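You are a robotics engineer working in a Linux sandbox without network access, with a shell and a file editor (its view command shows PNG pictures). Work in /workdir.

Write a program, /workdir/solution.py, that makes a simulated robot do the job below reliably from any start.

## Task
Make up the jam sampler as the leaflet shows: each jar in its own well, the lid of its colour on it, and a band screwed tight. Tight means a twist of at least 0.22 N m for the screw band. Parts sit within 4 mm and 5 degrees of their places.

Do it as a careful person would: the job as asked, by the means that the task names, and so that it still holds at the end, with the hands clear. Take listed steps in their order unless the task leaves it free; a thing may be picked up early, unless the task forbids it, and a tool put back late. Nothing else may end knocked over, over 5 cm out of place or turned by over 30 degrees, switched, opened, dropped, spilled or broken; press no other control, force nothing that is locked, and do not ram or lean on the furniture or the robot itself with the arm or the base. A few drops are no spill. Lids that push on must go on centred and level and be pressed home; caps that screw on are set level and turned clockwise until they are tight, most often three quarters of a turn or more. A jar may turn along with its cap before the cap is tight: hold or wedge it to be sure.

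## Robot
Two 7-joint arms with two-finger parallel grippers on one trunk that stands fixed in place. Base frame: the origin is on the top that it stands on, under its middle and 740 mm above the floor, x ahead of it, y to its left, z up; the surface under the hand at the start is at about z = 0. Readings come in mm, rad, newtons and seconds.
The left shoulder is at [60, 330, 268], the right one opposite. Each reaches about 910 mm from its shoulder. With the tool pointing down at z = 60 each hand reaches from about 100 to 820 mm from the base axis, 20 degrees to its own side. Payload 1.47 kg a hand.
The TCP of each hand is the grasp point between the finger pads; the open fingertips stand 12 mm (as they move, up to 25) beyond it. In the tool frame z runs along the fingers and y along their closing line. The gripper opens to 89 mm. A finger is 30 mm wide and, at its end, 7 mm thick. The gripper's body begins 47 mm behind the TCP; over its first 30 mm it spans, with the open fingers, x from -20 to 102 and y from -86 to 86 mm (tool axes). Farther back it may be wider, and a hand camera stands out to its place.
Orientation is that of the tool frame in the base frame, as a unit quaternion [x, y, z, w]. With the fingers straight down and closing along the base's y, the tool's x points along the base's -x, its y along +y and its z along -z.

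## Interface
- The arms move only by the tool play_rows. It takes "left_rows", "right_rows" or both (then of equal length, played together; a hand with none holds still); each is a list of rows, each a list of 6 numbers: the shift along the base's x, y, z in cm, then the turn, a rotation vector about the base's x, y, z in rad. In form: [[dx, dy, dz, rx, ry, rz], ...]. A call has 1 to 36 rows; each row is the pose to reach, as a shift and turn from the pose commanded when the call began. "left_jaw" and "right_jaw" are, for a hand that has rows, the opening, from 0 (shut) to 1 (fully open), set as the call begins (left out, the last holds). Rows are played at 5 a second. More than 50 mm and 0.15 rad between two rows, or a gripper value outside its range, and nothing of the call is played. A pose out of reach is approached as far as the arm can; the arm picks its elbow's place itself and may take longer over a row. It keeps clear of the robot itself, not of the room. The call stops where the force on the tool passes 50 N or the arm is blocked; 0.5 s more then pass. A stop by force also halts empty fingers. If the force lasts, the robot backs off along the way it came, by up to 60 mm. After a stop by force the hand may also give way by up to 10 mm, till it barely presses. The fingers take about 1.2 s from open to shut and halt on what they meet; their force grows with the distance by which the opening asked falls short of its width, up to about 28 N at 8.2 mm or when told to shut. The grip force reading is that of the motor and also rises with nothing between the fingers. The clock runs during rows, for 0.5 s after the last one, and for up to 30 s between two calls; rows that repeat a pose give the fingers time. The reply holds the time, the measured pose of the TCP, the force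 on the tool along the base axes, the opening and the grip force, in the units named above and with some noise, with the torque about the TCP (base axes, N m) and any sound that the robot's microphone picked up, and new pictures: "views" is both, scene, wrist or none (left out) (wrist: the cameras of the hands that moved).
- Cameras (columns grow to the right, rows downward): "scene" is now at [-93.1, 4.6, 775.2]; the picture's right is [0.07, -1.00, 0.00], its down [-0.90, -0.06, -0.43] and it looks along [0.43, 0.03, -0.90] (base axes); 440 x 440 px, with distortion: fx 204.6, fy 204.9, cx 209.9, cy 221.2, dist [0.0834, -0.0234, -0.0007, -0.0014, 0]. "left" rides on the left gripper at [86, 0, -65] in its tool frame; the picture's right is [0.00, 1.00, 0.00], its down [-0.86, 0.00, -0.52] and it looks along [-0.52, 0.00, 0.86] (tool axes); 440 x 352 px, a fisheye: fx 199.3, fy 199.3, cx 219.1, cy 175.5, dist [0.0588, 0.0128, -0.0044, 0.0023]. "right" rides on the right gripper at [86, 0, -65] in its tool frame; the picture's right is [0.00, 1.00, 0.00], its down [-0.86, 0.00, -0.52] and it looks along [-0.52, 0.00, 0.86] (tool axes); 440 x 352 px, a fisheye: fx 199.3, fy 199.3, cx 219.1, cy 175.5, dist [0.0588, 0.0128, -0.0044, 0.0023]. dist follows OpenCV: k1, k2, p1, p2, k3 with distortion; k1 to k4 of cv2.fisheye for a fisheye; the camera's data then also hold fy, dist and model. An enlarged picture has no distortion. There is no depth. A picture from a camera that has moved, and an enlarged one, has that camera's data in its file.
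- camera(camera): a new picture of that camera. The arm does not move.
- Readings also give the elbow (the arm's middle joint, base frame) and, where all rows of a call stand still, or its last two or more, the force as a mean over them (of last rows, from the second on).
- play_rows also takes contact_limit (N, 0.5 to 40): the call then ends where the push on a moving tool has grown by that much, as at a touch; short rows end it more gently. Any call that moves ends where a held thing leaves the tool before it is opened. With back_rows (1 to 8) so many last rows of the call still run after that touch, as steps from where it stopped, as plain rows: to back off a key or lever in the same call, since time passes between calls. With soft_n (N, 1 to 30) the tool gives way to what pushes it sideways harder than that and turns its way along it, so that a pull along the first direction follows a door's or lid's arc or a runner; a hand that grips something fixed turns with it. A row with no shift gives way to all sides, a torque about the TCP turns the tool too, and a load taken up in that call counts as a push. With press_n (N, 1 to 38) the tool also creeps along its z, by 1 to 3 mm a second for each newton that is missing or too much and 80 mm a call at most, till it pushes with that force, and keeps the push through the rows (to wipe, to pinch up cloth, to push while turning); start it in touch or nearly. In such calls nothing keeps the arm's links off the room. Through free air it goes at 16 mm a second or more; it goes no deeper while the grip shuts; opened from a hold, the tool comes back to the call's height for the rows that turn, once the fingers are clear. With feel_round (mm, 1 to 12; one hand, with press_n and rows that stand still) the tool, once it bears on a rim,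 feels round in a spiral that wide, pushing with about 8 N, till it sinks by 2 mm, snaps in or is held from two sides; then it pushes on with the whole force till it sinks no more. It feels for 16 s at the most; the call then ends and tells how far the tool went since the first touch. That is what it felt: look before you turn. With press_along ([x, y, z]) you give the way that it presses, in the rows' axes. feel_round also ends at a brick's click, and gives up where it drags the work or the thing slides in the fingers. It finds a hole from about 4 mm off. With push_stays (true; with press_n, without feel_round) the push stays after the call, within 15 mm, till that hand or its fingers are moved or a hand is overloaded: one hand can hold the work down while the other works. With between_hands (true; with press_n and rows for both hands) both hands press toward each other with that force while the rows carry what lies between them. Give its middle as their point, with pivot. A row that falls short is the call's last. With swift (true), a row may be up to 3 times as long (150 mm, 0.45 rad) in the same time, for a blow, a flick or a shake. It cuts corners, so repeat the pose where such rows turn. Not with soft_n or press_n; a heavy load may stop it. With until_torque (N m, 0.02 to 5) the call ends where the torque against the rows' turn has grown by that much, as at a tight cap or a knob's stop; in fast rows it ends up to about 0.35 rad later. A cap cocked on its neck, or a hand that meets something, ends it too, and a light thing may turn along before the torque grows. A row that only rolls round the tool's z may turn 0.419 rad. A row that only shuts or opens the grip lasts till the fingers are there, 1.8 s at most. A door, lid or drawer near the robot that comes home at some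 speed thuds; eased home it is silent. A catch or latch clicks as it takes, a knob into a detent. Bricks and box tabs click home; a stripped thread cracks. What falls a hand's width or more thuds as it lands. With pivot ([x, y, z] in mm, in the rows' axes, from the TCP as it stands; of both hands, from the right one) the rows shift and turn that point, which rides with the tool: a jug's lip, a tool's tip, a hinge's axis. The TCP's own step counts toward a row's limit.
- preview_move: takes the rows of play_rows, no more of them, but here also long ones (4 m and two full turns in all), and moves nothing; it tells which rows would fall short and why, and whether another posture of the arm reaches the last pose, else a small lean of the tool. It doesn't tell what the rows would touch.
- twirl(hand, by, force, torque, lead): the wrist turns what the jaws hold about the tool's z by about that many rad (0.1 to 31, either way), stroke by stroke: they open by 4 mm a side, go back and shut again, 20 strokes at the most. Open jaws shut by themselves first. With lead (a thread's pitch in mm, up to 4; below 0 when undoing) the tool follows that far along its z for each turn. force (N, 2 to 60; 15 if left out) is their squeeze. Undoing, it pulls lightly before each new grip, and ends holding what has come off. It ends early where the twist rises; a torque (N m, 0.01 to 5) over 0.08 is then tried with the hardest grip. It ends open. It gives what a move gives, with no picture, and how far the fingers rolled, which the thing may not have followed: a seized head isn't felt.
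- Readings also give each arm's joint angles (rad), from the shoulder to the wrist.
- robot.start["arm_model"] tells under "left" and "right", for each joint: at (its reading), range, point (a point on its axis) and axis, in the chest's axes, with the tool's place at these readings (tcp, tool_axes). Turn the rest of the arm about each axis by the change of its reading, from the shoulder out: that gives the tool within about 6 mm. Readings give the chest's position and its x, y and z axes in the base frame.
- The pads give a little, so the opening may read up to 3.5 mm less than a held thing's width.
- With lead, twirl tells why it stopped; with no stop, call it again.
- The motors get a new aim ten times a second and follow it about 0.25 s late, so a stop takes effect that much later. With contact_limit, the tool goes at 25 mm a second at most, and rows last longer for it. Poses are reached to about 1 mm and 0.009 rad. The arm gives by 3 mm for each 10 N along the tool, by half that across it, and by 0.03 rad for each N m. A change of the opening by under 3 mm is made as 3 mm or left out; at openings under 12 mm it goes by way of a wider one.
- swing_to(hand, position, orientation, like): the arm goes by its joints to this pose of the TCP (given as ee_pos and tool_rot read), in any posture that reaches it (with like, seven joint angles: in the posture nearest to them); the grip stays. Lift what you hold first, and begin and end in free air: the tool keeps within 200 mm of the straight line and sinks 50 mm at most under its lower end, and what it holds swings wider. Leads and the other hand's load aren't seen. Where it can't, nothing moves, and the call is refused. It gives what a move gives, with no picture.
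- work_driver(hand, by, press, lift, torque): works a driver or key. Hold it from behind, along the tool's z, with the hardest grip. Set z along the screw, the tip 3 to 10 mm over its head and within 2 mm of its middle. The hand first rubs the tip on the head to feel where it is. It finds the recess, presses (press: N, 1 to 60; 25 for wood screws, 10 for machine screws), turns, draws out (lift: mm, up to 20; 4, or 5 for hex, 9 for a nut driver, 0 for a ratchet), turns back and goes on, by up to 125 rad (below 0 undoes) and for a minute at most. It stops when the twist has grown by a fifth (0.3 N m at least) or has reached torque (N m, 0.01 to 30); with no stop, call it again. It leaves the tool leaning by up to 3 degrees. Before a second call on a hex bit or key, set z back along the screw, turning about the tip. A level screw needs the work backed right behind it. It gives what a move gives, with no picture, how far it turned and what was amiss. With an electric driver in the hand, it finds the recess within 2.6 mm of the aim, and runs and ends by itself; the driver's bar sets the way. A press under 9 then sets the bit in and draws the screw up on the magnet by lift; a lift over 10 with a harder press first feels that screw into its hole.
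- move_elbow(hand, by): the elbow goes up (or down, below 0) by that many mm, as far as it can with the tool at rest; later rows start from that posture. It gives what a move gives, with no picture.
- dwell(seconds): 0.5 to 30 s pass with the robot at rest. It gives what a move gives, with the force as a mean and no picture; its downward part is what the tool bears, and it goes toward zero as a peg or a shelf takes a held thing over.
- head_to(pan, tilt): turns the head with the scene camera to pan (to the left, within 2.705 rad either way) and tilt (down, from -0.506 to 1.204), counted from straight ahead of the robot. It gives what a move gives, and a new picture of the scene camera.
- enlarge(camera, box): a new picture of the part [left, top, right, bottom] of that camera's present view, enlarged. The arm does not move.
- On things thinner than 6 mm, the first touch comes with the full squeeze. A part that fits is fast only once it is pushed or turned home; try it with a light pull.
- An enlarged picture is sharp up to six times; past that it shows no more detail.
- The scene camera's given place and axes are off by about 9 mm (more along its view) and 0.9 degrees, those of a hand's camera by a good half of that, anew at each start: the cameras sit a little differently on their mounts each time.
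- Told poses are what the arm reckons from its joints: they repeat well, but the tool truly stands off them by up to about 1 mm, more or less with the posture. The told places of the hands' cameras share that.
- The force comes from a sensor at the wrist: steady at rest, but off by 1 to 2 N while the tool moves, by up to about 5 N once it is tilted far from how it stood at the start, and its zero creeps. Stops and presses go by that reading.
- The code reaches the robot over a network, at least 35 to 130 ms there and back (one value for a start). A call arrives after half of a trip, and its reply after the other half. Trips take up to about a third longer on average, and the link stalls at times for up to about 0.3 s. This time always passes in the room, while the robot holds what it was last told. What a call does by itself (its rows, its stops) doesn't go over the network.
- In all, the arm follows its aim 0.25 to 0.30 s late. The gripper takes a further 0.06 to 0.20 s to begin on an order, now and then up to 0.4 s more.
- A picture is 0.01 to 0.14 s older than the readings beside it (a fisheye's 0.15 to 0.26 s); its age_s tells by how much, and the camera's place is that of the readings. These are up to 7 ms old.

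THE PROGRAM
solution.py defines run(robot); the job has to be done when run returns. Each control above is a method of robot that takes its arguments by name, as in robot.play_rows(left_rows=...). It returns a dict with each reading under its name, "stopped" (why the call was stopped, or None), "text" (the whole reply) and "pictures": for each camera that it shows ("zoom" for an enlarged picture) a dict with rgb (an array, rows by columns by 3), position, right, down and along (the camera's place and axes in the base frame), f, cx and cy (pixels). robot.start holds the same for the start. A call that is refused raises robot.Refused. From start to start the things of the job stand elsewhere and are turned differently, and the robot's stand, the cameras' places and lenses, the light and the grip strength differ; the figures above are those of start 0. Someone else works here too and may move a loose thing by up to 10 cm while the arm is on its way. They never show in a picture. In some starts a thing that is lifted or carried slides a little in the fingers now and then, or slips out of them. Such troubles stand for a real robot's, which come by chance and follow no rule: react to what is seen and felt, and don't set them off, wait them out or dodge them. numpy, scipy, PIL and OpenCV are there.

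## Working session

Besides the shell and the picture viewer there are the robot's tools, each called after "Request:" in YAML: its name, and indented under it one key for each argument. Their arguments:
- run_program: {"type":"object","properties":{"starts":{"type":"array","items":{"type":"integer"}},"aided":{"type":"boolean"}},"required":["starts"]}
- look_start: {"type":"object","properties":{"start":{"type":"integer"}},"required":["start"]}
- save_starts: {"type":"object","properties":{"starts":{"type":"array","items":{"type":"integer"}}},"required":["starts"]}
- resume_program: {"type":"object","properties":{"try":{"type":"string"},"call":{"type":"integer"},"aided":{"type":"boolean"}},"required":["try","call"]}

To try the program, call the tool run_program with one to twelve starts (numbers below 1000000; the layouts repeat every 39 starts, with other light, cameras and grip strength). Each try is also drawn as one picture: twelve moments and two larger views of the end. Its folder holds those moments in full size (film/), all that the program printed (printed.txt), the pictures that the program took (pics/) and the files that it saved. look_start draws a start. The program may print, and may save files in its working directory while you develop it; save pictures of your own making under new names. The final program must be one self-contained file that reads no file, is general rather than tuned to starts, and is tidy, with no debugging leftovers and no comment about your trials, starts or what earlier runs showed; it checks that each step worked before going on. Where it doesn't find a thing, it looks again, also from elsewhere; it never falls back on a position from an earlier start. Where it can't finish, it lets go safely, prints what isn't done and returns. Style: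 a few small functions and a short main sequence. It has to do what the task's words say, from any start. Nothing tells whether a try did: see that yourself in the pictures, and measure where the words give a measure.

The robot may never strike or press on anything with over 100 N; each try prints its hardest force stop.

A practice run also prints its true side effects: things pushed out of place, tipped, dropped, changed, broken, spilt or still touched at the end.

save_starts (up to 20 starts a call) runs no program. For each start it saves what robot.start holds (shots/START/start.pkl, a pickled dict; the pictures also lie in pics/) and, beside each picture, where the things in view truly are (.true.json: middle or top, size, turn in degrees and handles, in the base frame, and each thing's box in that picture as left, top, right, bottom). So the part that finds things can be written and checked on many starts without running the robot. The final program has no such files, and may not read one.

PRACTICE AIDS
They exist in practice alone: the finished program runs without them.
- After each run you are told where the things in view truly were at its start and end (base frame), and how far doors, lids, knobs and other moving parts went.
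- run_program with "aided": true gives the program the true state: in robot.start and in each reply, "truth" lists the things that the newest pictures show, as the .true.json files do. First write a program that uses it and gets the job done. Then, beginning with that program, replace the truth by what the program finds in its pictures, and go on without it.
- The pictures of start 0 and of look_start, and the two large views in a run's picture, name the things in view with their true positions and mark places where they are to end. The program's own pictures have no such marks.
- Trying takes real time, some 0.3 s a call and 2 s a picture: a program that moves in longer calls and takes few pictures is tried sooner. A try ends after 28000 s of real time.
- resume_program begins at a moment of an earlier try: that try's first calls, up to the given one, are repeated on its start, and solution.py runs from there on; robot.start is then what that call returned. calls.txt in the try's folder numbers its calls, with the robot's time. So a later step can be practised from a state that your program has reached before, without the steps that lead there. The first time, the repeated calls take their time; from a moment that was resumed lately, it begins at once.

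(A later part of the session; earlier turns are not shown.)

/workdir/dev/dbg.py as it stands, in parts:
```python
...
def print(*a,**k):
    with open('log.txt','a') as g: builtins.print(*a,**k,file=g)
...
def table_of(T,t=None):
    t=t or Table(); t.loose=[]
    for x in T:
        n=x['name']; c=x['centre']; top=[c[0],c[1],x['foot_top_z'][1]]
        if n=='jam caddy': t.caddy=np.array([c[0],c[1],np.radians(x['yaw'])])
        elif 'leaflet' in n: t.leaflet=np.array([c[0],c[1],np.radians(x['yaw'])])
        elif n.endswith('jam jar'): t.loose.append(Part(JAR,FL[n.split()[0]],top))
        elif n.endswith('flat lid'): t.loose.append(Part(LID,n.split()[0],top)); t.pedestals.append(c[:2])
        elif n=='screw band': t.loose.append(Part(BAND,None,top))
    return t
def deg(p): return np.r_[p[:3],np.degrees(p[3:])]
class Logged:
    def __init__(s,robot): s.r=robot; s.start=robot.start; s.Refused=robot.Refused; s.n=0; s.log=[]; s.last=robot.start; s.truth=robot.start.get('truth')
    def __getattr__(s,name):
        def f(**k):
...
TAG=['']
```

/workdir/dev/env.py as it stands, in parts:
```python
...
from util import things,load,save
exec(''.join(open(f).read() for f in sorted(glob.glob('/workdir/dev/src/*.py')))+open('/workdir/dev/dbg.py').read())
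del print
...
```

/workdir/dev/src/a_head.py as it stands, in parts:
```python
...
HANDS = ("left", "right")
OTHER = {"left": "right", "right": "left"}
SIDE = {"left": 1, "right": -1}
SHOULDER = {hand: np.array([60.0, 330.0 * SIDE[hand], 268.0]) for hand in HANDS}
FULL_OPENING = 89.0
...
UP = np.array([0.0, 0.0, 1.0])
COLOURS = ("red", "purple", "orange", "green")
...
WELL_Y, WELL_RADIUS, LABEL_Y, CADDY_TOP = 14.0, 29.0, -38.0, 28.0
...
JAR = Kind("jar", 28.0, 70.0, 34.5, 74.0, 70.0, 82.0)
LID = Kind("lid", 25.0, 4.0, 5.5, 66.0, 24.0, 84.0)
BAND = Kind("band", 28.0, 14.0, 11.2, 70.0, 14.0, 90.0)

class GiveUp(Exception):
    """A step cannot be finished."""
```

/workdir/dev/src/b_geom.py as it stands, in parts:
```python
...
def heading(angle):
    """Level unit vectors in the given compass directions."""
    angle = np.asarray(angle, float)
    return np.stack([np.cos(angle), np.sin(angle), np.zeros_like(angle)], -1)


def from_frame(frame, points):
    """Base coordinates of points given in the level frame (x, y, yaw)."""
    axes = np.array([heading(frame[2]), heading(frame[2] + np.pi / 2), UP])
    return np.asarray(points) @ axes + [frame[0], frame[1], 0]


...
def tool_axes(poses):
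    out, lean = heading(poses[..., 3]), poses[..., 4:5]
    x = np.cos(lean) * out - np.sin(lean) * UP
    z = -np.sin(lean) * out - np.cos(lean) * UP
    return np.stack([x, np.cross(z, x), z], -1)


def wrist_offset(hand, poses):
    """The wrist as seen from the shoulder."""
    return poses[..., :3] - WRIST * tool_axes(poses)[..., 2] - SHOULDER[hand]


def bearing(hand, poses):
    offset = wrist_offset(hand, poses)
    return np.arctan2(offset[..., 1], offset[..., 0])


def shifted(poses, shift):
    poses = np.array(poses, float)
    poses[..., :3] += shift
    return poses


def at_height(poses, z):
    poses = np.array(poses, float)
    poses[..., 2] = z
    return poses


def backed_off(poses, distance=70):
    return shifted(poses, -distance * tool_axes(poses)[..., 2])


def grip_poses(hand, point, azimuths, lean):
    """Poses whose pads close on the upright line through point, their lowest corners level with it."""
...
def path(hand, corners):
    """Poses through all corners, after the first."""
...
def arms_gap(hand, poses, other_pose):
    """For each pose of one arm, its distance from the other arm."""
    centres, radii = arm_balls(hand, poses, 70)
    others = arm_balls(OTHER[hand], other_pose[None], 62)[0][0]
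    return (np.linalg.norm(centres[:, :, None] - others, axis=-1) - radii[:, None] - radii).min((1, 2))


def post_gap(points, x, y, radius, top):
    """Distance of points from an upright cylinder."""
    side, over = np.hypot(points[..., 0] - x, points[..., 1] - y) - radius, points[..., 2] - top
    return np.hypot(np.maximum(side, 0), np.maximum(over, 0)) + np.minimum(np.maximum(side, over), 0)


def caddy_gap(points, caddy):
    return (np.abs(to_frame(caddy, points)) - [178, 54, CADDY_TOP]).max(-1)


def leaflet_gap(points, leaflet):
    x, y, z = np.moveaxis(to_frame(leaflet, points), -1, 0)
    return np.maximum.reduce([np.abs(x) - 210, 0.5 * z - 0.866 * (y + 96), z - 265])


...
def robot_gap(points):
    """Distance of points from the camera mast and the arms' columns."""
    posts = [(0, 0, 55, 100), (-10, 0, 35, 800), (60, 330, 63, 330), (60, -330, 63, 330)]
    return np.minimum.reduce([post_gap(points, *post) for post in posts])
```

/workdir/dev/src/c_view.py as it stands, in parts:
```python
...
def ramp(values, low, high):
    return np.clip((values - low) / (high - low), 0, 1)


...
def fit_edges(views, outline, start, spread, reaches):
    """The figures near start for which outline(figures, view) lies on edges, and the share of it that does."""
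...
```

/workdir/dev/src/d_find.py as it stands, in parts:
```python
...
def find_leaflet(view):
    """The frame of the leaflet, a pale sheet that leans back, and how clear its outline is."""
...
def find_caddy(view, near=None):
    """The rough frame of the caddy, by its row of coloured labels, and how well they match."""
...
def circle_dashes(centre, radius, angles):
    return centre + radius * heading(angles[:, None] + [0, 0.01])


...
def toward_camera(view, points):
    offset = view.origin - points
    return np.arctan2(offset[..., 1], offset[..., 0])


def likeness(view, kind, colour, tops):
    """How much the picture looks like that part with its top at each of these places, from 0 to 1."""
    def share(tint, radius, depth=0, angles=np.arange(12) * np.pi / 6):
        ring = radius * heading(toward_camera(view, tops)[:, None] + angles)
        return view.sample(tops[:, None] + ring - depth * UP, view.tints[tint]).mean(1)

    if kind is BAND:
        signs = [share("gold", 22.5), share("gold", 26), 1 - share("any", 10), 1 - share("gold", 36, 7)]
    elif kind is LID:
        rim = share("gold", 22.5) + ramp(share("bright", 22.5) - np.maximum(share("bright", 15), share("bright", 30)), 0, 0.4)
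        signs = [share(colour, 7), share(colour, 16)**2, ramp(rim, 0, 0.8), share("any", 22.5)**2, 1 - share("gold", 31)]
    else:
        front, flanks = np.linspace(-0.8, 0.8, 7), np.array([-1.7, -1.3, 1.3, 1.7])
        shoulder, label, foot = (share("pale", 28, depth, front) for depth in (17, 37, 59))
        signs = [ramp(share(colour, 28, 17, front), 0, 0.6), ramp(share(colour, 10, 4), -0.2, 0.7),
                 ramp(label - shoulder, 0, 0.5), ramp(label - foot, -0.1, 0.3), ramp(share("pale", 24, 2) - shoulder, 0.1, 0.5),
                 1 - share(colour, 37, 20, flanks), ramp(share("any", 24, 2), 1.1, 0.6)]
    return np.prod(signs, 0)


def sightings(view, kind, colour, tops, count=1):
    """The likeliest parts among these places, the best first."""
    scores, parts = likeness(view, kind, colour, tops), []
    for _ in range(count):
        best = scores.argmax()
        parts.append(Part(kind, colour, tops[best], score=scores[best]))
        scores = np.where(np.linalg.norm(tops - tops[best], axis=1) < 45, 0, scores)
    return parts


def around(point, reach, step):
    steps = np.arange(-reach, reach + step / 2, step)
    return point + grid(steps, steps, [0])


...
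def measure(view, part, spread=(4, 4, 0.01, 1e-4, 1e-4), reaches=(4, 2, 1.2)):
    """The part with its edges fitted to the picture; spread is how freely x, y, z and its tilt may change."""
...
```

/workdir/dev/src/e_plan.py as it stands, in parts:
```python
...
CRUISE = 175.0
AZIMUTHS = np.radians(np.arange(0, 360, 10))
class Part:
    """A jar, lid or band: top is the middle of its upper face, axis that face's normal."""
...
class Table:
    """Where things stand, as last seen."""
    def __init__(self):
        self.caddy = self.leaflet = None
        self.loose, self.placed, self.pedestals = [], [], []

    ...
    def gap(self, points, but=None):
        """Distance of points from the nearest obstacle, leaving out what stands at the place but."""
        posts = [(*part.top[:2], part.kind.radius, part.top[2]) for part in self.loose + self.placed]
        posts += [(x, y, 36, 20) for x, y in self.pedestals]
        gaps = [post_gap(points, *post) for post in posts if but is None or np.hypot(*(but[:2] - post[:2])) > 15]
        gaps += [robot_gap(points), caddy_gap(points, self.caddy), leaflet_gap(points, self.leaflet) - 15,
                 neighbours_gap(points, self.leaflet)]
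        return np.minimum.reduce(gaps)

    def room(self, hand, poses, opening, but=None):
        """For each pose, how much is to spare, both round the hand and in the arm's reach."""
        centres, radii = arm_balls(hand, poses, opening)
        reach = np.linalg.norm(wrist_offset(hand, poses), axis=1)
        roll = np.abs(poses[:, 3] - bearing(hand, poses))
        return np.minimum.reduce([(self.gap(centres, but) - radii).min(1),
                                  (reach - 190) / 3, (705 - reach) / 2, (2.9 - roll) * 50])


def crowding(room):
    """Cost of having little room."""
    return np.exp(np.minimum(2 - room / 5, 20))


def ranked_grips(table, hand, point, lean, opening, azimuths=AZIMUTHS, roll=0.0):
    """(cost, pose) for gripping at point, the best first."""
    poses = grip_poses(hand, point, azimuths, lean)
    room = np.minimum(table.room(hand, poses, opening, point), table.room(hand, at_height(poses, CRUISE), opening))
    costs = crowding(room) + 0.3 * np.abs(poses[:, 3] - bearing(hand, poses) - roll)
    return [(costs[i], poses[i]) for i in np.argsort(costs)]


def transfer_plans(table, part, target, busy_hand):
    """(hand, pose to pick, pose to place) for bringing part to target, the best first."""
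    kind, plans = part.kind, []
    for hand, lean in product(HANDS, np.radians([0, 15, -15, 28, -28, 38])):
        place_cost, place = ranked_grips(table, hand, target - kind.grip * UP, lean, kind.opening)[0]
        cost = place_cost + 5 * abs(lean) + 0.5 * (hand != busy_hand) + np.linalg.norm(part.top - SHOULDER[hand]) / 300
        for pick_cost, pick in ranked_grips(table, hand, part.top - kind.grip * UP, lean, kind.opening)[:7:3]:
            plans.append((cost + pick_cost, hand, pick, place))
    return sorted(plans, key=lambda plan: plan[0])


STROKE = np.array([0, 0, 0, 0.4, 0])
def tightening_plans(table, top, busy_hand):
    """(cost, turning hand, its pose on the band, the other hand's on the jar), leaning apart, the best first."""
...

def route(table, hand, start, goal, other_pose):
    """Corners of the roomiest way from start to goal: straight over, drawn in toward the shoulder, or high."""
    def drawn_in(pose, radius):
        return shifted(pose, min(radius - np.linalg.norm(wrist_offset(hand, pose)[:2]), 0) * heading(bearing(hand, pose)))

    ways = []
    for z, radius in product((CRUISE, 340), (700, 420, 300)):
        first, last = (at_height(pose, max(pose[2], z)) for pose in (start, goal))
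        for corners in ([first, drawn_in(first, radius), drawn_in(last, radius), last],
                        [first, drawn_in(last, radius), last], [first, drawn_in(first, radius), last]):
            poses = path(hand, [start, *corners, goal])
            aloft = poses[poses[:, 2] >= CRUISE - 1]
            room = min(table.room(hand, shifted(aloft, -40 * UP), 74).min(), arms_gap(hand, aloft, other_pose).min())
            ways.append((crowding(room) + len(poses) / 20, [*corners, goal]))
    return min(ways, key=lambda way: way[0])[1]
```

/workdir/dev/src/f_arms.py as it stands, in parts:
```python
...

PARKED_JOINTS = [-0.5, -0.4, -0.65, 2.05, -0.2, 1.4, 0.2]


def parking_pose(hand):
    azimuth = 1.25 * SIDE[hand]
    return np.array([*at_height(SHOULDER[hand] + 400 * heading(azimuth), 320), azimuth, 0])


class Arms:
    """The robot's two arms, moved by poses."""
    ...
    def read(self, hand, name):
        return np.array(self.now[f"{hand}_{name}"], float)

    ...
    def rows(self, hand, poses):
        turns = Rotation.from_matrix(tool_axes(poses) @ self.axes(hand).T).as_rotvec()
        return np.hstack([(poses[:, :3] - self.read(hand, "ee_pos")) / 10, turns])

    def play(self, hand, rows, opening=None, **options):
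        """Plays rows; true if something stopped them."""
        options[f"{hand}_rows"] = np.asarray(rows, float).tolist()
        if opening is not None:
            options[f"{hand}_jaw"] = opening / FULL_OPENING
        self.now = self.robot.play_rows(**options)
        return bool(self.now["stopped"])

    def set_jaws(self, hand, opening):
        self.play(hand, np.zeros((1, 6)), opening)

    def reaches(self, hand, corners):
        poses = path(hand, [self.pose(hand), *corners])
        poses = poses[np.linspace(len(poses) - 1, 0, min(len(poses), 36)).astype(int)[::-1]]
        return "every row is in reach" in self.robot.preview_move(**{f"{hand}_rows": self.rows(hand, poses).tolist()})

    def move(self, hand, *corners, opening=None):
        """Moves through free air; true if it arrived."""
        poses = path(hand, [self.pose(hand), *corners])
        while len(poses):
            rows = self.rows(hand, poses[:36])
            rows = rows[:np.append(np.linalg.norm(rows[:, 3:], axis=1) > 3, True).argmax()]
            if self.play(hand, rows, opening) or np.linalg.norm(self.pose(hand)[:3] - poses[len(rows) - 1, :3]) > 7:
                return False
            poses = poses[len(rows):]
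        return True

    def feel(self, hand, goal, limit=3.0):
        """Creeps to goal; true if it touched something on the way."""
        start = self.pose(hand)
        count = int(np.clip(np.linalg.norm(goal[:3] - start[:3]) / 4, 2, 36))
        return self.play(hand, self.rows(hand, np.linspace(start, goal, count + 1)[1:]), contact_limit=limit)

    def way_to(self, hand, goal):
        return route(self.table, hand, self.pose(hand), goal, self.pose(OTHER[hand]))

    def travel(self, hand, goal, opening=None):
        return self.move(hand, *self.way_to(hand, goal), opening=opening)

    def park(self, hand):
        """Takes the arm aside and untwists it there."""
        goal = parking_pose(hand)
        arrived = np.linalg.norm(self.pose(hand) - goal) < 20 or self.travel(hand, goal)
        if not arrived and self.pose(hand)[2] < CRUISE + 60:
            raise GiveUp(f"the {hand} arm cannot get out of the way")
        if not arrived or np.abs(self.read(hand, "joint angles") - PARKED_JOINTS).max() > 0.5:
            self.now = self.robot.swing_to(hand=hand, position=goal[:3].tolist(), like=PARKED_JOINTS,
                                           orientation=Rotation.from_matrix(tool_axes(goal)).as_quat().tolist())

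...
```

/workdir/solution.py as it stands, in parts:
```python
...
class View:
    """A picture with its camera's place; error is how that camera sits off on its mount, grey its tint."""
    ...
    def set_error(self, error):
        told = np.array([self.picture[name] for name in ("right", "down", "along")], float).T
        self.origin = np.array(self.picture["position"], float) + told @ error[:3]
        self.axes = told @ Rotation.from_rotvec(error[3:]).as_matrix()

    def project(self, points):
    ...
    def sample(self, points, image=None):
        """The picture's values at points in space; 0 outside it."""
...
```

```bash
cd /workdir; sed -n '/^def run/,$p' runs/012_start0/solution.py; tail -22 runs/012_start0/printed.txt | cut -c1-250; sed -n '/^def run/,$p' runs/015_start0/solution.py | tail -22
```

```text
def run(robot):
    pass
    b=B(robot); h='right'; o='left'
    b.call('dwell',seconds=0.5)
    def st(tag):
        n=b.now; r=robot.camera(camera=h)
        print(tag,b.pos(h),'%.1f'%np.degrees(b.az(h)),n[h+'_contact_force'],n[h+'_wrist_torque'][2],n[h+'_width'],'|',n[o+'_contact_force'],n[o+'_wrist_torque'][2],n[o+'_width'],[(*map(int,t['centre']),t['yaw']) for t in r['truth'] if abs(t['centre'][0]-337)<20 and abs(t['centre'][1]-27)<20 and 'lid' not in t['name']],[k[:30] for k in n if k not in robot.start and 'left' not in k and 'right' not in k and 'chest' not in k and k not in ('time','head pan, tilt')])
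    b.play(h,[[0]*6],jaw=66)
    b.play(h,[[0,0,0,0,0,0.14*k] for k in range(1,20)])
    b.play(h,[[0]*6],jaw=0)
    b.play(h,[[0,0,0,0,0,-0.14*k] for k in range(1,20)],press_n=7,until_torque=0.07); st('seat')
    b.play(h,[[0]*6],jaw=68); b.go(h,(337.5,27.5,130))
    C=np.array([337.5,27.5,0]); az=np.radians(15)
    def at(z,R,L): return C+[0,0,z]-R@[15,0,L]
    R1=lean(az,np.radians(42))
    b.pose(h,at(95,R1,22.5),R1); b.pose(h,at(73,R1,22.5),R1); b.play(h,[[0]*6],jaw=0); st('grip')
    R2=lean(az+np.pi,np.radians(44))
    b.go(o,(260,230,220),-2.0)
    b.pose(o,at(110,R2,25)-R2[:,2]*80,R2,jaw=0); b.show(o)
    b.pose(o,at(92,R2,25),R2)
    b.go(o,b.pos(o)-[0,0,12],step=2,contact_limit=3)
    b.play(o,[[0]*6]*8,press_n=37,press_along=[0,0,-1],push_stays=True); st('press')
    piv=lambda:[float(v) for v in C+[0,0,78]-b.pos(h)]
    for T in (0.5,0.5):
        b.play(h,[[0,0,0,0,0,-0.04*k] for k in range(1,7)],pivot=piv(),until_torque=T); st('turn')
        b.play(h,[[0]*6],jaw=66); b.pose(h,at(73,R1,22.5),R1); b.play(h,[[0]*6],jaw=0); st('regrip')
    b.pose(o,at(100,R2,25)-R2[:,2]*70,R2); b.play(o,[[0]*6],jaw=70)
    P=at(32,R2,22.5)+14*np.array([-np.cos(az),-np.sin(az),0])
    b.pose(o,P-R2[:,2]*70,R2); b.pose(o,P-R2[:,2]*30,R2); st('near')
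    b.pose(o,P,R2,step=4,contact_limit=5); st('in'); b.show(o); b.show(h)
    b.play(o,[[0]*6],jaw=0); st('hold')
    robot.enlarge(camera=h,box=[130,120,310,300]); robot.enlarge(camera=o,box=[130,120,310,300]); robot.camera(camera='scene')
    for i in range(14):
        b.play(h,[[0,0,0,0,0,-0.02]]*3,pivot=piv()); st('turn')
    robot.enlarge(camera=h,box=[130,120,310,300])
    b.play(o,[[0]*6],jaw=70)
    for i in range(8):
        b.play(h,[[0,0,0,0,0,0.024]],pivot=piv()); st('free')
turn [339.7  29.1  99.9] 13.7 [1.9, -3.1, 0.6] 0.17 56.2 | [-1.7, 1.3, 1.6] -0.05 55.9 [(337, 28, 47, -73.0), (337, 28, 79, -10.0)] []
turn [339.8  29.  100. ] 12.8 [1.6, -3.4, 0.2] 0.25 56.2 | [-1.4, 1.5, 1.8] -0.14 55.9 [(337, 28, 47, -73.0), (337, 28, 79, -11.0)] []
turn [340.2  28.9 100. ] 11.5 [2.1, -3.1, 0.5] 0.26 56.2 | [-1.4, 1.7, 1.6] -0.16 55.9 [(337, 28, 47, -74.0), (337, 28, 79, -11.0)] []
turn [339.8  28.9  99.9] 10.4 [1.6, -3.1, 0.4] 0.26 56.2 | [-1.7, 2.0, 1.8] -0.16 55.9 [(337, 28, 47, -73.0), (337, 28, 79, -11.0)] []
turn [339.9  28.7  99.8] 9.0 [2.6, -3.0, 0.3] 0.26 56.2 | [-1.6, 1.5, 1.5] -0.09 55.9 [(337, 28, 47, -73.0), (337, 28, 79, -11.0)] []
turn [340.4  28.8  99.8] 7.8 [2.0, -3.2, 0.5] 0.22 56.2 | [-1.7, 1.4, 1.5] -0.09 55.9 [(337, 28, 47, -73.0), (337, 28, 79, -11.0)] []
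turn [339.7  28.5  99.7] 6.8 [1.2, -3.1, 0.1] 0.12 55.9 | [-2.0, 1.5, 1.4] -0.02 55.9 [(337, 28, 47, -73.0), (337, 28, 79, -11.0)] []
turn [340.   28.6  99.7] 5.1 [1.3, -3.3, 0.3] 0.09 55.9 | [-2.1, 1.5, 1.2] 0.02 55.9 [(337, 28, 47, -73.0), (337, 28, 78, -11.0)] []
turn [340.2  28.5  99.6] 4.0 [1.4, -3.2, 0.5] 0.09 55.9 | [-1.9, 1.5, 1.1] 0.03 55.9 [(337, 28, 47, -73.0), (337, 28, 78, -11.0)] []
turn [340.4  28.4  99.6] 3.1 [1.1, -3.4, 0.7] 0.1 55.5 | [-1.8, 1.4, 1.2] 0.02 55.9 [(337, 28, 47, -73.0), (337, 28, 79, -11.0)] []
turn [340.6  28.2  99.6] 2.1 [2.7, -3.2, 0.1] 0.15 55.5 | [-1.9, 1.2, 0.9] 0.02 55.9 [(337, 28, 47, -73.0), (337, 28, 79, -11.0)] []
turn [340.6  28.2  99.6] 1.2 [3.1, -3.2, -0.5] 0.25 55.5 | [-2.3, 1.7, 1.5] -0.08 55.9 [(337, 28, 47, -73.0), (337, 28, 79, -11.0)] []
turn [341.   28.   99.6] 0.0 [3.0, -5.0, 0.2] 0.45 55.1 | [-2.3, 1.9, 1.3] -0.28 55.9 [(336, 28, 47, -74.0), (336, 28, 78, -12.0)] []
turn [340.9  28.   99.6] -0.8 [2.7, -5.4, 0.5] 0.5 55.1 | [-2.6, 2.2, 1.8] -0.29 55.9 [(336, 28, 47, -74.0), (336, 28, 79, -12.0)] []
free [340.1  28.4  99.7] -0.8 [2.6, -2.0, -0.4] -0.06 55.1 | [-1.1, -1.4, 0.1] 0.09 70.3 [(336, 28, 47, -74.0), (336, 28, 79, -12.0)] []
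free [340.1  28.5  99.7] 0.8 [3.1, -1.4, -0.1] -0.04 55.1 | [-1.1, -1.7, -0.1] 0.12 70.3 [(336, 28, 47, -72.0), (336, 28, 79, -11.0)] []
free [340.2  28.7  99.7] 2.4 [3.1, -1.7, -0.2] -0.03 55.1 | [-1.0, -1.6, 0.1] 0.12 70.3 [(336, 28, 47, -71.0), (336, 28, 79, -9.0)] []
free [340.6  28.8  99.6] 3.9 [3.3, -0.9, -0.3] -0.01 55.1 | [-1.2, -1.6, 0.1] 0.11 70.3 [(336, 28, 47, -69.0), (336, 28, 79, -8.0)] []
free [339.8  29.5  99.8] 4.7 [3.0, -2.4, -0.4] -0.06 55.1 | [-1.3, -1.6, -0.1] 0.11 70.3 [(335, 29, 47, -68.0), (335, 29, 79, -7.0)] []
free [339.8  29.5  99.8] 6.5 [1.6, -1.0, -0.3] -0.04 55.1 | [-1.2, -1.5, -0.1] 0.11 70.3 [(335, 29, 47, -66.0), (335, 29, 79, -5.0)] []
free [339.9  29.5  99.7] 7.8 [1.8, -0.5, -0.3] -0.05 55.1 | [-1.3, -1.5, 0.1] 0.11 70.3 [(335, 29, 47, -65.0), (335, 29, 79, -4.0)] []
free [340.2  29.5  99.7] 9.5 [2.2, -0.4, -0.3] -0.07 55.1 | [-1.4, -1.9, -0.1] 0.13 70.3 [(336, 29, 47, -64.0), (336, 29, 79, -2.0)] []
    def down_to(xy,z0,z1):
        b.pose(h,np.r_[xy,z0],down(0)); b.pose(h,np.r_[xy,z0],down(0)); b.go(h,np.r_[xy,z1],step=2,contact_limit=3)
    def zoom(): robot.enlarge(camera=h,box=[130,120,310,300])
    J=np.array([336.3,26.3])
    for d in (1,2,3,5):
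        down_to(J+[d,0],112,98); st('lid off %g'%d)
    down_to(J+[2.5,0],112,98); b.play(h,[[0]*6],jaw=62); b.call('dwell',seconds=0.5); st('released 2.5'); zoom()
    # band onto the offset lid
    b.go(h,(339,26,150)); b.go(h,(424.5,25,150),az=0); b.go(h,(424.5,25,25.3),jaw=66); b.play(h,[[0]*6],jaw=0); b.go(h,(424.5,25,150)); b.go(h,np.r_[J,150]); zoom()
    down_to(J,118,92); st('band on off lid'); zoom()
    b.play(h,[[0]*6]*3,press_n=7,feel_round=4); st('feel'); b.extra(b.now)
    for d in (1,2,3,5):
        b.go(h,np.r_[b.pos(h)[:2],116]); down_to(where('jar')+[d,0],116,92); st('band off %g'%d)
    b.go(h,np.r_[b.pos(h)[:2],116]); down_to(where('jar')+[0,3],116,92); st('band off y3')
    b.play(h,[[0]*6]*3,press_n=7,feel_round=4); st('feel'); b.extra(b.now)
    b.go(h,np.r_[b.pos(h)[:2],150]); b.go(h,(424.5,25,150)); b.go(h,(424.5,25,26)); b.play(h,[[0]*6],jaw=66); b.go(h,(424.5,25,150))
    # jar
    b.go(h,(190,74,150),jaw=80); b.go(h,(190,74,58)); b.play(h,[[0]*6],jaw=0); b.go(h,(190,74,170)); b.go(h,(337,-59,170)); zoom()
    near=lambda:[(t['name'][-4:],t['centre'],t['tilt']) for t in b.now['truth'] if 'straw' in t['name'] or 'caddy' in t['name']]
    for d in ((1.5,0),(-1.5,0),(0,1.5),(0,-1.5),(3,0),(0,3),(-5,0)):
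        b.go(h,np.r_[b.pos(h)[:2],94]); down_to(np.array([337,-59])+d,94,66); st('jar off %s'%(d,))
    b.play(h,[[0]*6]*3,press_n=5,feel_round=6); st('feel'); b.extra(b.now)
```

```bash
cd /workdir; python3 - <<'E'
import re
def edit(f,a,b):
    f='/workdir/dev/src/'+f; s=open(f).read(); assert s.count(a)==1,(f,a); open(f,'w').write(s.replace(a,b))
edit('b_geom.py','posts = [(0, 0, 55, 100), (-10, 0, 35, 800), (60, 330, 63, 330), (60, -330, 63, 330)]','posts = [(0, 0, 50, 60), (30, 0, 30, 103), (-25, 0, 28, 800), (60, 330, 63, 330), (60, -330, 63, 330)]')
edit('d_find.py','share("any", 22.5)**2, 1 - share("gold", 31)]','ramp(share("any", 23), 0, 0.5), 1 - share("gold", 31)]')
edit('e_plan.py','''        return np.minimum.reduce([(self.gap(centres, but) - radii).min(1),
                                  (reach - 190) / 3,''','''        gaps = np.minimum(self.gap(centres, but), post_gap(centres, *SHOULDER[OTHER[hand]][:2], 120, 500))
        return np.minimum.reduce([(gaps - radii).min(1), (reach - 190) / 3,''')
edit('e_plan.py','np.linalg.norm(part.top - SHOULDER[hand]) / 300','np.linalg.norm(part.top - SHOULDER[hand]) / 150')
edit('e_plan.py','self.loose, self.placed, self.pedestals = [], [], []','self.loose, self.clutter, self.filled = [], [], {}')
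edit('e_plan.py','''for part in self.loose + self.placed]
        posts += [(x, y, 36, 20) for x, y in self.pedestals]''','''for part in self.loose] + self.clutter
        posts += [(*self.well(colour)[:2], JAR.radius, kind.end_top) for colour, kind in self.filled.items()]''')
edit('a_head.py','70.0, 14.0, 90.0)','70.0, 14.0, 85.0)')
f='/workdir/dev/src/e_plan.py'; s=open(f).read()
a=s.index('def route(')
s=s[:a]+'''def screwing_plans(table, top, busy_hand):
    """(cost, hand, first pose, angle) for upright clockwise strokes round top, the longest first."""
    plans = []
    for hand in HANDS:
        poses = grip_poses(hand, top - BAND.grip * UP, AZIMUTHS, 0.0)
        poses = poses[np.argsort(poses[:, 3])]
        free = np.minimum(table.room(hand, poses, 66, top), table.room(hand, at_height(poses, CRUISE), 66) - 10) > 3
        angle = 0.0
        for pose, is_free, was_free in zip(poses[1:], free[1:], free):
            angle = angle + AZIMUTHS[1] if is_free and was_free else 0.0
            if angle:
                plans.append((np.ceil(7.5 / angle) + (hand != busy_hand) + abs(pose[3] - bearing(hand, pose)) / 9, hand, pose, angle))
    return sorted(plans, key=lambda plan: plan[0])


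def routes(table, hand, start, goal, other_pose):
    """Corners of clear ways from start to goal, the best first: straight over, drawn in to the shoulder, or high."""
    def drawn_in(pose, radius):
        return shifted(pose, min(radius - np.linalg.norm(wrist_offset(hand, pose)[:2]), 0) * heading(bearing(hand, pose)))

    ways = {}
    for z, radius in product((CRUISE, 340), (700, 420, 300)):
        first, last = (at_height(pose, max(pose[2], z)) for pose in (start, goal))
        for corners in ([first, drawn_in(first, radius), drawn_in(last, radius), last],
                        [first, drawn_in(last, radius), last], [first, drawn_in(first, radius), last]):
            poses = path(hand, [start, *corners, goal])
            aloft = poses[poses[:, 2] >= CRUISE - 1]
            room = min(table.room(hand, shifted(aloft, -40 * UP), 74).min(), arms_gap(hand, aloft, other_pose).min())
            if room > -8:
                ways[round(crowding(room) + len(poses) / 20, 2)] = [*corners, goal]
    return [ways[cost] for cost in sorted(ways)]


'''
open(f,'w').write(s)
f='/workdir/dev/src/f_arms.py'; s=open(f).read()
a=s.index('    def set_jaws(')
s=s[:a]+'''    def set_jaws(self, hand, opening):
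        """Opens or shuts the jaws; returns the width they reached."""
        self.play(hand, np.zeros((1, 6)), opening)
        return self.read(hand, "width")

    def rest(self):
        self.now = self.robot.dwell(seconds=0.5)

    def reaches(self, hand, corners):
        poses = path(hand, [self.pose(hand), *corners])
        poses = poses[np.linspace(len(poses) - 1, 0, min(len(poses), 36)).astype(int)[::-1]]
        return "every row is in reach" in self.robot.preview_move(**{f"{hand}_rows": self.rows(hand, poses).tolist()})

    def move(self, hand, *corners, opening=None):
        """Moves through free air; true if it arrived."""
        poses = path(hand, [self.pose(hand), *corners])
        for first in range(0, len(poses), 36):
            leg = poses[first:first + 36]
            if self.play(hand, self.rows(hand, leg), opening) or np.linalg.norm(self.pose(hand)[:3] - leg[-1, :3]) > 7:
                return False
        return True

    def feel(self, hand, goal, start=None, limit=3.0):
        """Creeps to goal, by way of start; true if it touched something."""
        start = self.pose(hand) if start is None else start
        count = int(np.clip(np.linalg.norm(goal[:3] - start[:3]) / 4.5, 2, 35))
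        return self.play(hand, self.rows(hand, np.linspace(start, goal, count + 1)), contact_limit=limit)

    def rise(self, hand, z):
        pose = self.pose(hand)
        return pose[2] > z or self.move(hand, at_height(pose, z))

    def travel(self, hand, goal, then=(), opening=None):
        """Goes to goal over the things on the table, if it can go on from there to the poses in then."""
        joints = self.read(hand, "joint angles")
        if abs(np.sin(joints[1]) * np.sin(joints[2])) > 0.35:
            self.now = self.robot.move_elbow(hand=hand, by=200)
        for corners in routes(self.table, hand, self.pose(hand), goal, self.pose(OTHER[hand]))[:4]:
            if self.reaches(hand, [*corners, *then]):
                return self.move(hand, *corners, opening=opening)
        return False

    def park(self, hand):
        """Takes the arm aside and untwists it there."""
        goal = parking_pose(hand)
        arrived = np.linalg.norm(self.pose(hand) - goal) < 20 or self.travel(hand, goal)
        if not arrived and not self.rise(hand, 340):
            raise GiveUp(f"the {hand} arm cannot get out of the way")
        if not arrived or np.abs(self.read(hand, "joint angles") - PARKED_JOINTS[hand]).max() > 0.5:
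            self.now = self.robot.swing_to(hand=hand, position=goal[:3].tolist(), like=PARKED_JOINTS[hand],
                                           orientation=Rotation.from_matrix(tool_axes(goal)).as_quat().tolist())

    def send(self, hand, goal, then=(), opening=None):
        """Clears the table for this empty hand and takes it to goal, if need be from a fresh posture."""
        self.park(OTHER[hand])
        self.busy = hand
        if np.abs(self.read(hand, "joint angles")[[2, 4]]).max() < 1.4 and self.travel(hand, goal, then, opening):
            return True
        self.park(hand)
        return self.travel(hand, goal, then, opening)

    def stand_back(self):
        """Parks both arms by a high way, before anything on the table is known."""
        for hand in sorted(HANDS, key=lambda hand: -SIDE[hand] * self.pose(hand)[1]):
            self.move(hand, at_height(self.pose(hand), 320), parking_pose(hand))


'''
s=s.replace('PARKED_JOINTS[hand]','PARKED_JOINTS')
s=s.replace('''def parking_pose(hand):
    azimuth = 1.25 * SIDE[hand]
    return np.array([*at_height(SHOULDER[hand] + 400 * heading(azimuth), 320), azimuth, 0])
''','''def lookout(hand, outward, reach):
    """A pose high over everything on the table, the arm swung outward by that angle."""
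    azimuth = outward * SIDE[hand]
    return np.array([*at_height(SHOULDER[hand] + reach * heading(azimuth), 320), azimuth, 0])


def parking_pose(hand):
    return lookout(hand, 1.25, 400)
''')
open(f,'w').write(s)
E
cat > dev/src/g_eyes.py <<'E'
# ---------------------------------------------------------------- looking

LOOKOUTS = [(1.25, 400), (0.6, 330), (0.15, 480), (-0.45, 480), (-0.95, 290)]
SORTS = [(kind, colour) for kind in (JAR, LID) for colour in COLOURS] + [(BAND, None)]


class Eyes:
    """The cameras, and what they tell about the table."""

    def __init__(self, robot, arms, table):
        self.robot, self.arms, self.table = robot, arms, table
        self.error, self.grey = {}, {}
        self.at_start = {hand: (View(robot.start["pictures"][hand]), arms.read(hand, "ee_pos"), arms.axes(hand))
                         for hand in HANDS}

    def scene(self, pan=0.0):
        return View(self.robot.head_to(pan=pan, tilt=1.1)["pictures"]["scene"])

    def wide(self, hand):
        view = View(self.robot.camera(camera=hand)["pictures"][hand], self.error.get(hand, np.zeros(6)), self.grey.get(hand))
        self.grey[hand] = view.grey
        return view

    def close(self, hand, *points, margin=45):
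        """An enlarged picture of the points and the margin round them."""
        self.arms.rest()
        view, position, axes = self.at_start[hand]
        rims = np.vstack([point + margin * heading(AZIMUTHS) for point in points])
        pixels = view.project(position + (rims - self.arms.read(hand, "ee_pos")) @ self.arms.axes(hand) @ axes.T)
        half = min(np.ptp(pixels, axis=0).max() / 2, 140)
        middle = np.clip((pixels.min(0) + pixels.max(0)) / 2, half, np.array(view.rgb.shape[1::-1]) - half)
        reply = self.robot.enlarge(camera=hand, box=[int(edge) for edge in (*(middle - half), *(middle + half))])
        return View(reply["pictures"]["zoom"], self.error.get(hand, np.zeros(6)), self.grey[hand])

    def notice(self, view):
        """Enters the loose parts that a wide picture shows."""
        table = self.table
        places = around(at_height(view.origin, 0), 1.4 * view.origin[2], 3)
        places = places[(caddy_gap(places, table.caddy) > 20) & (leaflet_gap(places, table.leaflet) > 20) & (robot_gap(places) > 15)]
        for kind, colour in SORTS:
            if colour in table.filled and table.filled[colour].end_top >= kind.end_top:
                continue
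            tops = places + kind.start_top * UP
            tops = tops[view.sample(tops + [0 if colour else 24, 0, 0], cv2.dilate(view.tints[colour or "gold"], np.ones((7, 7)))) > 0.3]
            for part in sightings(view, kind, colour, tops, 1 if colour else 4):
                twins = [known for known in table.loose if (known.kind, known.colour) == (kind, colour)
                         and (colour or np.linalg.norm(known.top - part.top) < 45)]
                part.score *= 1 - np.linalg.norm(part.top - view.origin) / 2000
                if all(part.score > known.score for known in twins):
                    table.loose = [known for known in table.loose if known not in twins] + [part]

    def tour(self, hand):
        """Wide pictures from high over this hand's side of the table."""
        self.arms.park(OTHER[hand])
        self.arms.park(hand)
        return [self.wide(hand) for place in LOOKOUTS if self.arms.move(hand, lookout(hand, *place), opening=FULL_OPENING)]

    def calibrate(self, hand):
        """Looks at the caddy from three sides to learn how the hand's camera is mounted; true if that worked."""
        middle, views = from_frame(self.table.caddy, [0, 0, CADDY_TOP]), []
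        offset = (middle - SHOULDER[hand])[:2]
        azimuth = np.arctan2(offset[1], offset[0])
        over = SHOULDER[hand] + np.clip(np.linalg.norm(offset), 240, 640) * heading(azimuth)
        for roll, z in ((0.0, 240), (1.6, 120), (-1.6, 120)):
            if self.arms.travel(hand, ranked_grips(self.table, hand, at_height(over, z), 0.0, FULL_OPENING, roll=roll)[0][1]):
                views.append(self.close(hand, middle, margin=180))
        if len(views) < 2:
            return False
        caddy, error, quality = calibrate(views, self.table.caddy)
        print("calibrated", hand, caddy, error[:3], np.degrees(error[3:]), quality)  #dbg
        if quality > 0.4:
            self.table.caddy, self.error[hand] = caddy, error
        return quality > 0.4

    def survey(self):
        """Finds the leaflet, the caddy and the loose parts."""
        table, scene = self.table, self.scene()
        table.leaflet = find_leaflet(scene)[0]
        for hand in HANDS:
            views = self.tour(hand)
            if hand not in self.error:
                table.caddy = max((find_caddy(view) for view in [scene, *views[3:]]), key=lambda found: found[1])[0]
                if not self.calibrate(hand):
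                    continue
            for view in views:
                view.set_error(self.error[hand])
                self.notice(view)


E
python3 - <<'E'
def edit(f,a,b):
    f='/workdir/dev/src/'+f; s=open(f).read(); assert s.count(a)==1,(f,a); open(f,'w').write(s.replace(a,b))
edit('d_find.py','''    for _ in range(count):
        best''','''    while len(parts) < count and scores.max(initial=0) > 0.3:
        best''')
edit('d_find.py','"""The likeliest parts among these places, the best first."""','"""The parts seen at these places, the likeliest first."""')
E
cat > dev/src/h_job.py <<'E'
# ---------------------------------------------------------------- the steps

HOVER = 122.0
Hold = namedtuple("Hold", "hand part origin top axis")  # origin: the pose it was picked at; top and axis: in the tool frame


class Job:
    def __init__(self, robot):
        self.table = Table()
        self.arms = Arms(robot, self.table)
        self.eyes = Eyes(robot, self.arms, self.table)
        self.hold = None
        self.tight = []

    def locate(self, view, part, reach=16, spread=(4, 4, 0.01, 1e-4, 1e-4)):
        """The part as a close picture shows it near its expected place, or None."""
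        seen = sightings(view, part.kind, part.colour, around(part.top, reach, 1))
        found = seen and measure(view, seen[0], spread)
        print("locate", part.kind.name, part.colour, part.top, seen and ("%.2f" % seen[0].score, found.top, "%.2f" % found.score), truth(part))  #dbg
        return found if found and found.score > 0.45 else None

    def note_hold(self, hand, part, origin):
        axes = self.arms.axes(hand)
        self.hold = Hold(hand, part, origin, (part.top - self.arms.read(hand, "ee_pos")) @ axes, part.axis @ axes)

    def held_part(self):
        """The held part where the hand has it now."""
        hand, part, _, top, axis = self.hold
        axes = self.arms.axes(hand)
        return Part(part.kind, part.colour, self.arms.read(hand, "ee_pos") + axes @ top, axes @ axis)

    def still_held(self):
        return abs(self.arms.read(self.hold.hand, "width") - 2 * self.hold.part.kind.radius + 1) < 3

    def pose_for(self, top, azimuth):
        """The pose that has the held part upright with its top there."""
        pose = np.array([0, 0, 0, azimuth, np.arctan2(-self.hold.axis[0], -self.hold.axis[2])])
        return shifted(pose, top - tool_axes(pose) @ self.hold.top)

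    def let_go(self):
        hand, opening = self.hold.hand, self.hold.part.kind.opening
        self.hold = None
        self.arms.set_jaws(hand, opening)
        self.arms.rise(hand, CRUISE - 15)

    def pick(self, part, colour):
        """Takes the part; returns the pose at which to place it, or None if it is not in the hand."""
        arms, eyes, table, kind = self.arms, self.eyes, self.table, part.kind
        for cost, hand, grip, place in transfer_plans(table, part, table.well(colour, kind.end_top), arms.busy)[:8]:
            print("plan", hand, "%.1f" % cost, deg(grip), deg(place))  #dbg
            if cost < 40 and arms.send(hand, at_height(grip, HOVER), [grip], kind.opening):
                break
        else:
            raise GiveUp(f"a {kind.name} is out of reach")
        seen = self.locate(eyes.close(hand, part.top, at_height(part.top, 10), margin=55), part)
        if not seen:
            table.loose.remove(part)
            arms.rise(hand, 220)
            eyes.notice(eyes.wide(hand))
            return None
        shift, part.top = seen.top - part.top, seen.top
        if np.linalg.norm(shift) > 8:
            return None
        grip = shifted(grip, shift)
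        if not arms.feel(hand, grip, at_height(grip, HOVER), limit=5):
            arms.set_jaws(hand, 0)
            self.note_hold(hand, part, grip)
            seen = self.still_held() and self.locate(eyes.close(hand, part.top, at_height(part.top, 20)), part, reach=6)
            if seen:
                self.note_hold(hand, seen, grip)
                table.loose.remove(part)
                return place
            self.let_go()
        arms.rise(hand, HOVER)
        return None

    def aim(self, colour):
        """Looks at the held part and its place; returns where its top is to go, or None."""
        held, table = self.held_part(), self.table
        view = self.eyes.close(self.hold.hand, held.top, table.well(colour))
        seen = measure(view, held, (0.5, 0.5, 3, 0.02, 0.02))
        print("held", seen.top - held.top, np.degrees(seen.axis[:2]), "%.2f" % seen.score, truth(held))  #dbg
        if held.kind is JAR:
            def outline(figures, _):
                return circle_dashes([*figures, CADDY_TOP], WELL_RADIUS, toward_camera(view, well) + np.linspace(-1.5, 1.5, 40))

            well = table.well(colour)
            centre, quality = fit_edges([view], outline, well[:2], np.full(2, 4.0), (5, 2, 1.2))
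            print("well", centre - well[:2], "%.2f" % quality)  #dbg
            return np.append(centre, JAR.end_top) if quality > 0.5 else None
        jar = measure(view, Part(JAR, colour, table.well(colour, JAR.end_top)))
        print("jar", jar.top - table.well(colour, 82), "%.2f" % jar.score, truth(jar))  #dbg
        return at_height(jar.top, held.kind.end_top) if jar.score > 0.5 else None

    def place(self, colour, pose):
        """Sets the held part down in its place; true if it is there."""
        arms, hand, kind = self.arms, self.hold.hand, self.hold.part.kind
        near = shifted(self.pose_for(self.table.well(colour, kind.end_top), pose[3]), 50 * UP)
        if not arms.travel(hand, at_height(near, CRUISE), [pose]) or not self.still_held():
            raise GiveUp("carry")
        self.aim(colour)
        arms.move(hand, near)
        top = self.aim(colour)
        if top is None:
            raise GiveUp("aim")
        goal = self.pose_for(top, pose[3])
        clear = (22 if kind is JAR else 16) * UP
        arms.move(hand, shifted(goal, clear))
        arms.feel(hand, shifted(goal, -3 * UP), shifted(goal, clear))
        print("touch", self.held_part().top - top, truth(self.held_part()))  #dbg
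        if self.held_part().top[2] - top[2] > 8:
            raise GiveUp("not seated")
        if kind is BAND:
            arms.play(hand, np.zeros((3, 6)), press_n=7, press_along=[0, 0, -1])
        self.let_go()
        part = Part(kind, colour, top)
        self.eyes.close(hand, top, self.table.well(colour))
        print("placed", truth(part))  #dbg
        self.table.filled[colour] = kind
        return True

    def bring(self, kind, colour):
        """Puts a part of this kind at the well of this colour."""
        table = self.table
        for _ in range(8):
            TAG[0] = f"{kind.name} {colour}"; print("=====", TAG[0])  #dbg
            parts = [part for part in table.loose if part.kind is kind and part.colour in (colour, None)]
            if not parts:
                self.eyes.survey()
                continue
            pose = self.pick(max(parts, key=lambda part: part.top[1]), colour)
            if pose is not None and self.place(colour, pose):
                return
        raise GiveUp(f"no {kind.name} could be brought to the {colour} well")

    def screw_on(self, colour):
        """Runs the band down its thread until it seats."""
        arms, top = self.arms, self.table.well(colour, BAND.end_top + 4)
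        for cost, hand, first, angle in screwing_plans(self.table, top, arms.busy)[:24:3]:
            print("screw plan", hand, "%.1f" % cost, deg(first), np.degrees(angle))  #dbg
            if arms.send(hand, at_height(first, CRUISE - 15), [first, first - [0, 0, 0, angle, 0]], 66):
                break
        else:
            raise GiveUp(f"the {colour} jar's band is out of reach")
        band = measure(self.eyes.close(hand, top, self.table.well(colour)), Part(BAND, colour, top), (3, 3, 2, 0.03, 0.03))
        print("band", band.top - top, np.degrees(band.axis[:2]), "%.2f" % band.score, truth(band))  #dbg
        first = shifted(first, band.top - top)
        arms.feel(hand, first, at_height(first, CRUISE - 15), limit=5)
        turns = np.outer(np.linspace(0, angle, int(angle / 0.2) + 2)[1:], [0, 0, 0, 0, 0, 1])
        for _ in range(int(14 / angle) + 1):
            arms.set_jaws(hand, 0)
            seated = arms.play(hand, -turns, press_n=7, until_torque=0.09)
            print("stroke", truth(band))  #dbg
            arms.set_jaws(hand, 66)
            if seated:
                break
            arms.move(hand, at_height(first, arms.pose(hand)[2]))
        arms.rise(hand, CRUISE - 15)
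        band = measure(self.eyes.close(hand, top, self.table.well(colour)), Part(BAND, colour, top - 4 * UP), (3, 3, 2, 0.03, 0.03))
        print("band", band.top - top, np.degrees(band.axis[:2]), "%.2f" % band.score, truth(band))  #dbg

    def twist(self, hand, centre):
        """The torque that the hand feels about the upright line through centre, in N m."""
        arms = self.arms
        lever = (arms.read(hand, "ee_pos") - centre) / 1000
        return arms.read(hand, "wrist_torque")[2] + np.cross(lever, arms.read(hand, "contact_force"))[2]

    def tighten(self, colour):
        """Turns the band tight with one hand while the other holds the jar."""
        arms, top = self.arms, self.table.well(colour, BAND.end_top)
        TAG[0] = f"tighten {colour}"; print("=====", TAG[0])  #dbg
        for cost, hand, turn, hold in tightening_plans(self.table, top, arms.busy)[:18:3]:
            other = OTHER[hand]
            print("tighten plan", hand, "%.1f" % cost, deg(turn), deg(hold))  #dbg
            if arms.send(hand, shifted(turn, 30 * UP), [turn, turn - STROKE], 66) and not arms.feel(hand, turn, limit=5):
                if arms.travel(other, backed_off(hold), [hold], 70):
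                    break
        else:
            raise GiveUp(f"the {colour} jar cannot be reached by both hands")
        arms.feel(other, hold, backed_off(hold), limit=5)
        arms.set_jaws(other, 0)
        for _ in range(4):
            slack = self.twist(hand, top)
            arms.set_jaws(hand, 0)
            turns = np.outer(np.linspace(0, STROKE[3], 31)[1:], [0, 0, 0, 0, 0, -1])
            arms.play(hand, turns, pivot=(top - arms.read(hand, "ee_pos")).tolist(), until_torque=0.4)
            twist = self.twist(hand, top) - slack
            print("twist", "%.2f" % twist, truth(Part(BAND, None, top)), truth(Part(JAR, None, top)))  #dbg
            arms.set_jaws(hand, 66)
            arms.move(hand, turn)
            if twist > 0.33:
                self.tight.append(colour)
                break
        arms.set_jaws(other, 70)
        arms.move(other, backed_off(hold))
        arms.park(other)


def run(robot):
    robot = Logged(robot)  #dbg
    job = Job(robot)
    job.arms.stand_back()
    job.eyes.survey()
    for part in job.table.loose: print(part.kind.name, part.colour, part.top, "%.2f" % part.score, truth(part))  #dbg
    colours = sorted(COLOURS, key=lambda colour: -job.table.well(colour)[1])
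    for kind in (JAR, LID, BAND):
        for colour in colours:
            job.bring(kind, colour)
            if kind is BAND:
                job.screw_on(colour)
    for colour in colours:
        job.tighten(colour)
    for hand in HANDS:
        job.arms.park(hand)
E
python3 - <<'E'
f='/workdir/dev/dbg.py'; s=open(f).read()
s=s.replace("; t.pedestals.append(c[:2])","")
s=s.replace("s.truth=robot.start.get('truth')\n","s.truth=robot.start.get('truth'); LOG[:]=[s]\n")
s+='''LOG=[]
def truth(part):
    T=LOG and LOG[0].truth
    if not T: return ''
    c=[x for x in T if x['name'].endswith(part.kind.name)]
    if not c: return 'T?'
    def top(x): return np.array([*x['centre'][:2],x['centre'][2]+part.kind.height/2])
    x=min(c,key=lambda x:np.linalg.norm(top(x)-part.top))
    return f"T{top(x)-part.top} tilt {x['tilt']} yaw {x['yaw']}"
'''
open(f,'w').write(s)
E
cat > dev/build.sh <<'E'
#!/bin/bash
# build.sh final | build.sh [extra files]   (lines ending in #dbg are left out of the final build)
cd /workdir
if [ "$1" = final ]; then cat dev/src/*.py | grep -v '#dbg$' > solution.py; else cat dev/src/*.py dev/dbg.py "$@" > solution.py; fi
python3 -m py_compile solution.py && wc -l solution.py
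E
dev/build.sh
```

```text
1006 solution.py
```

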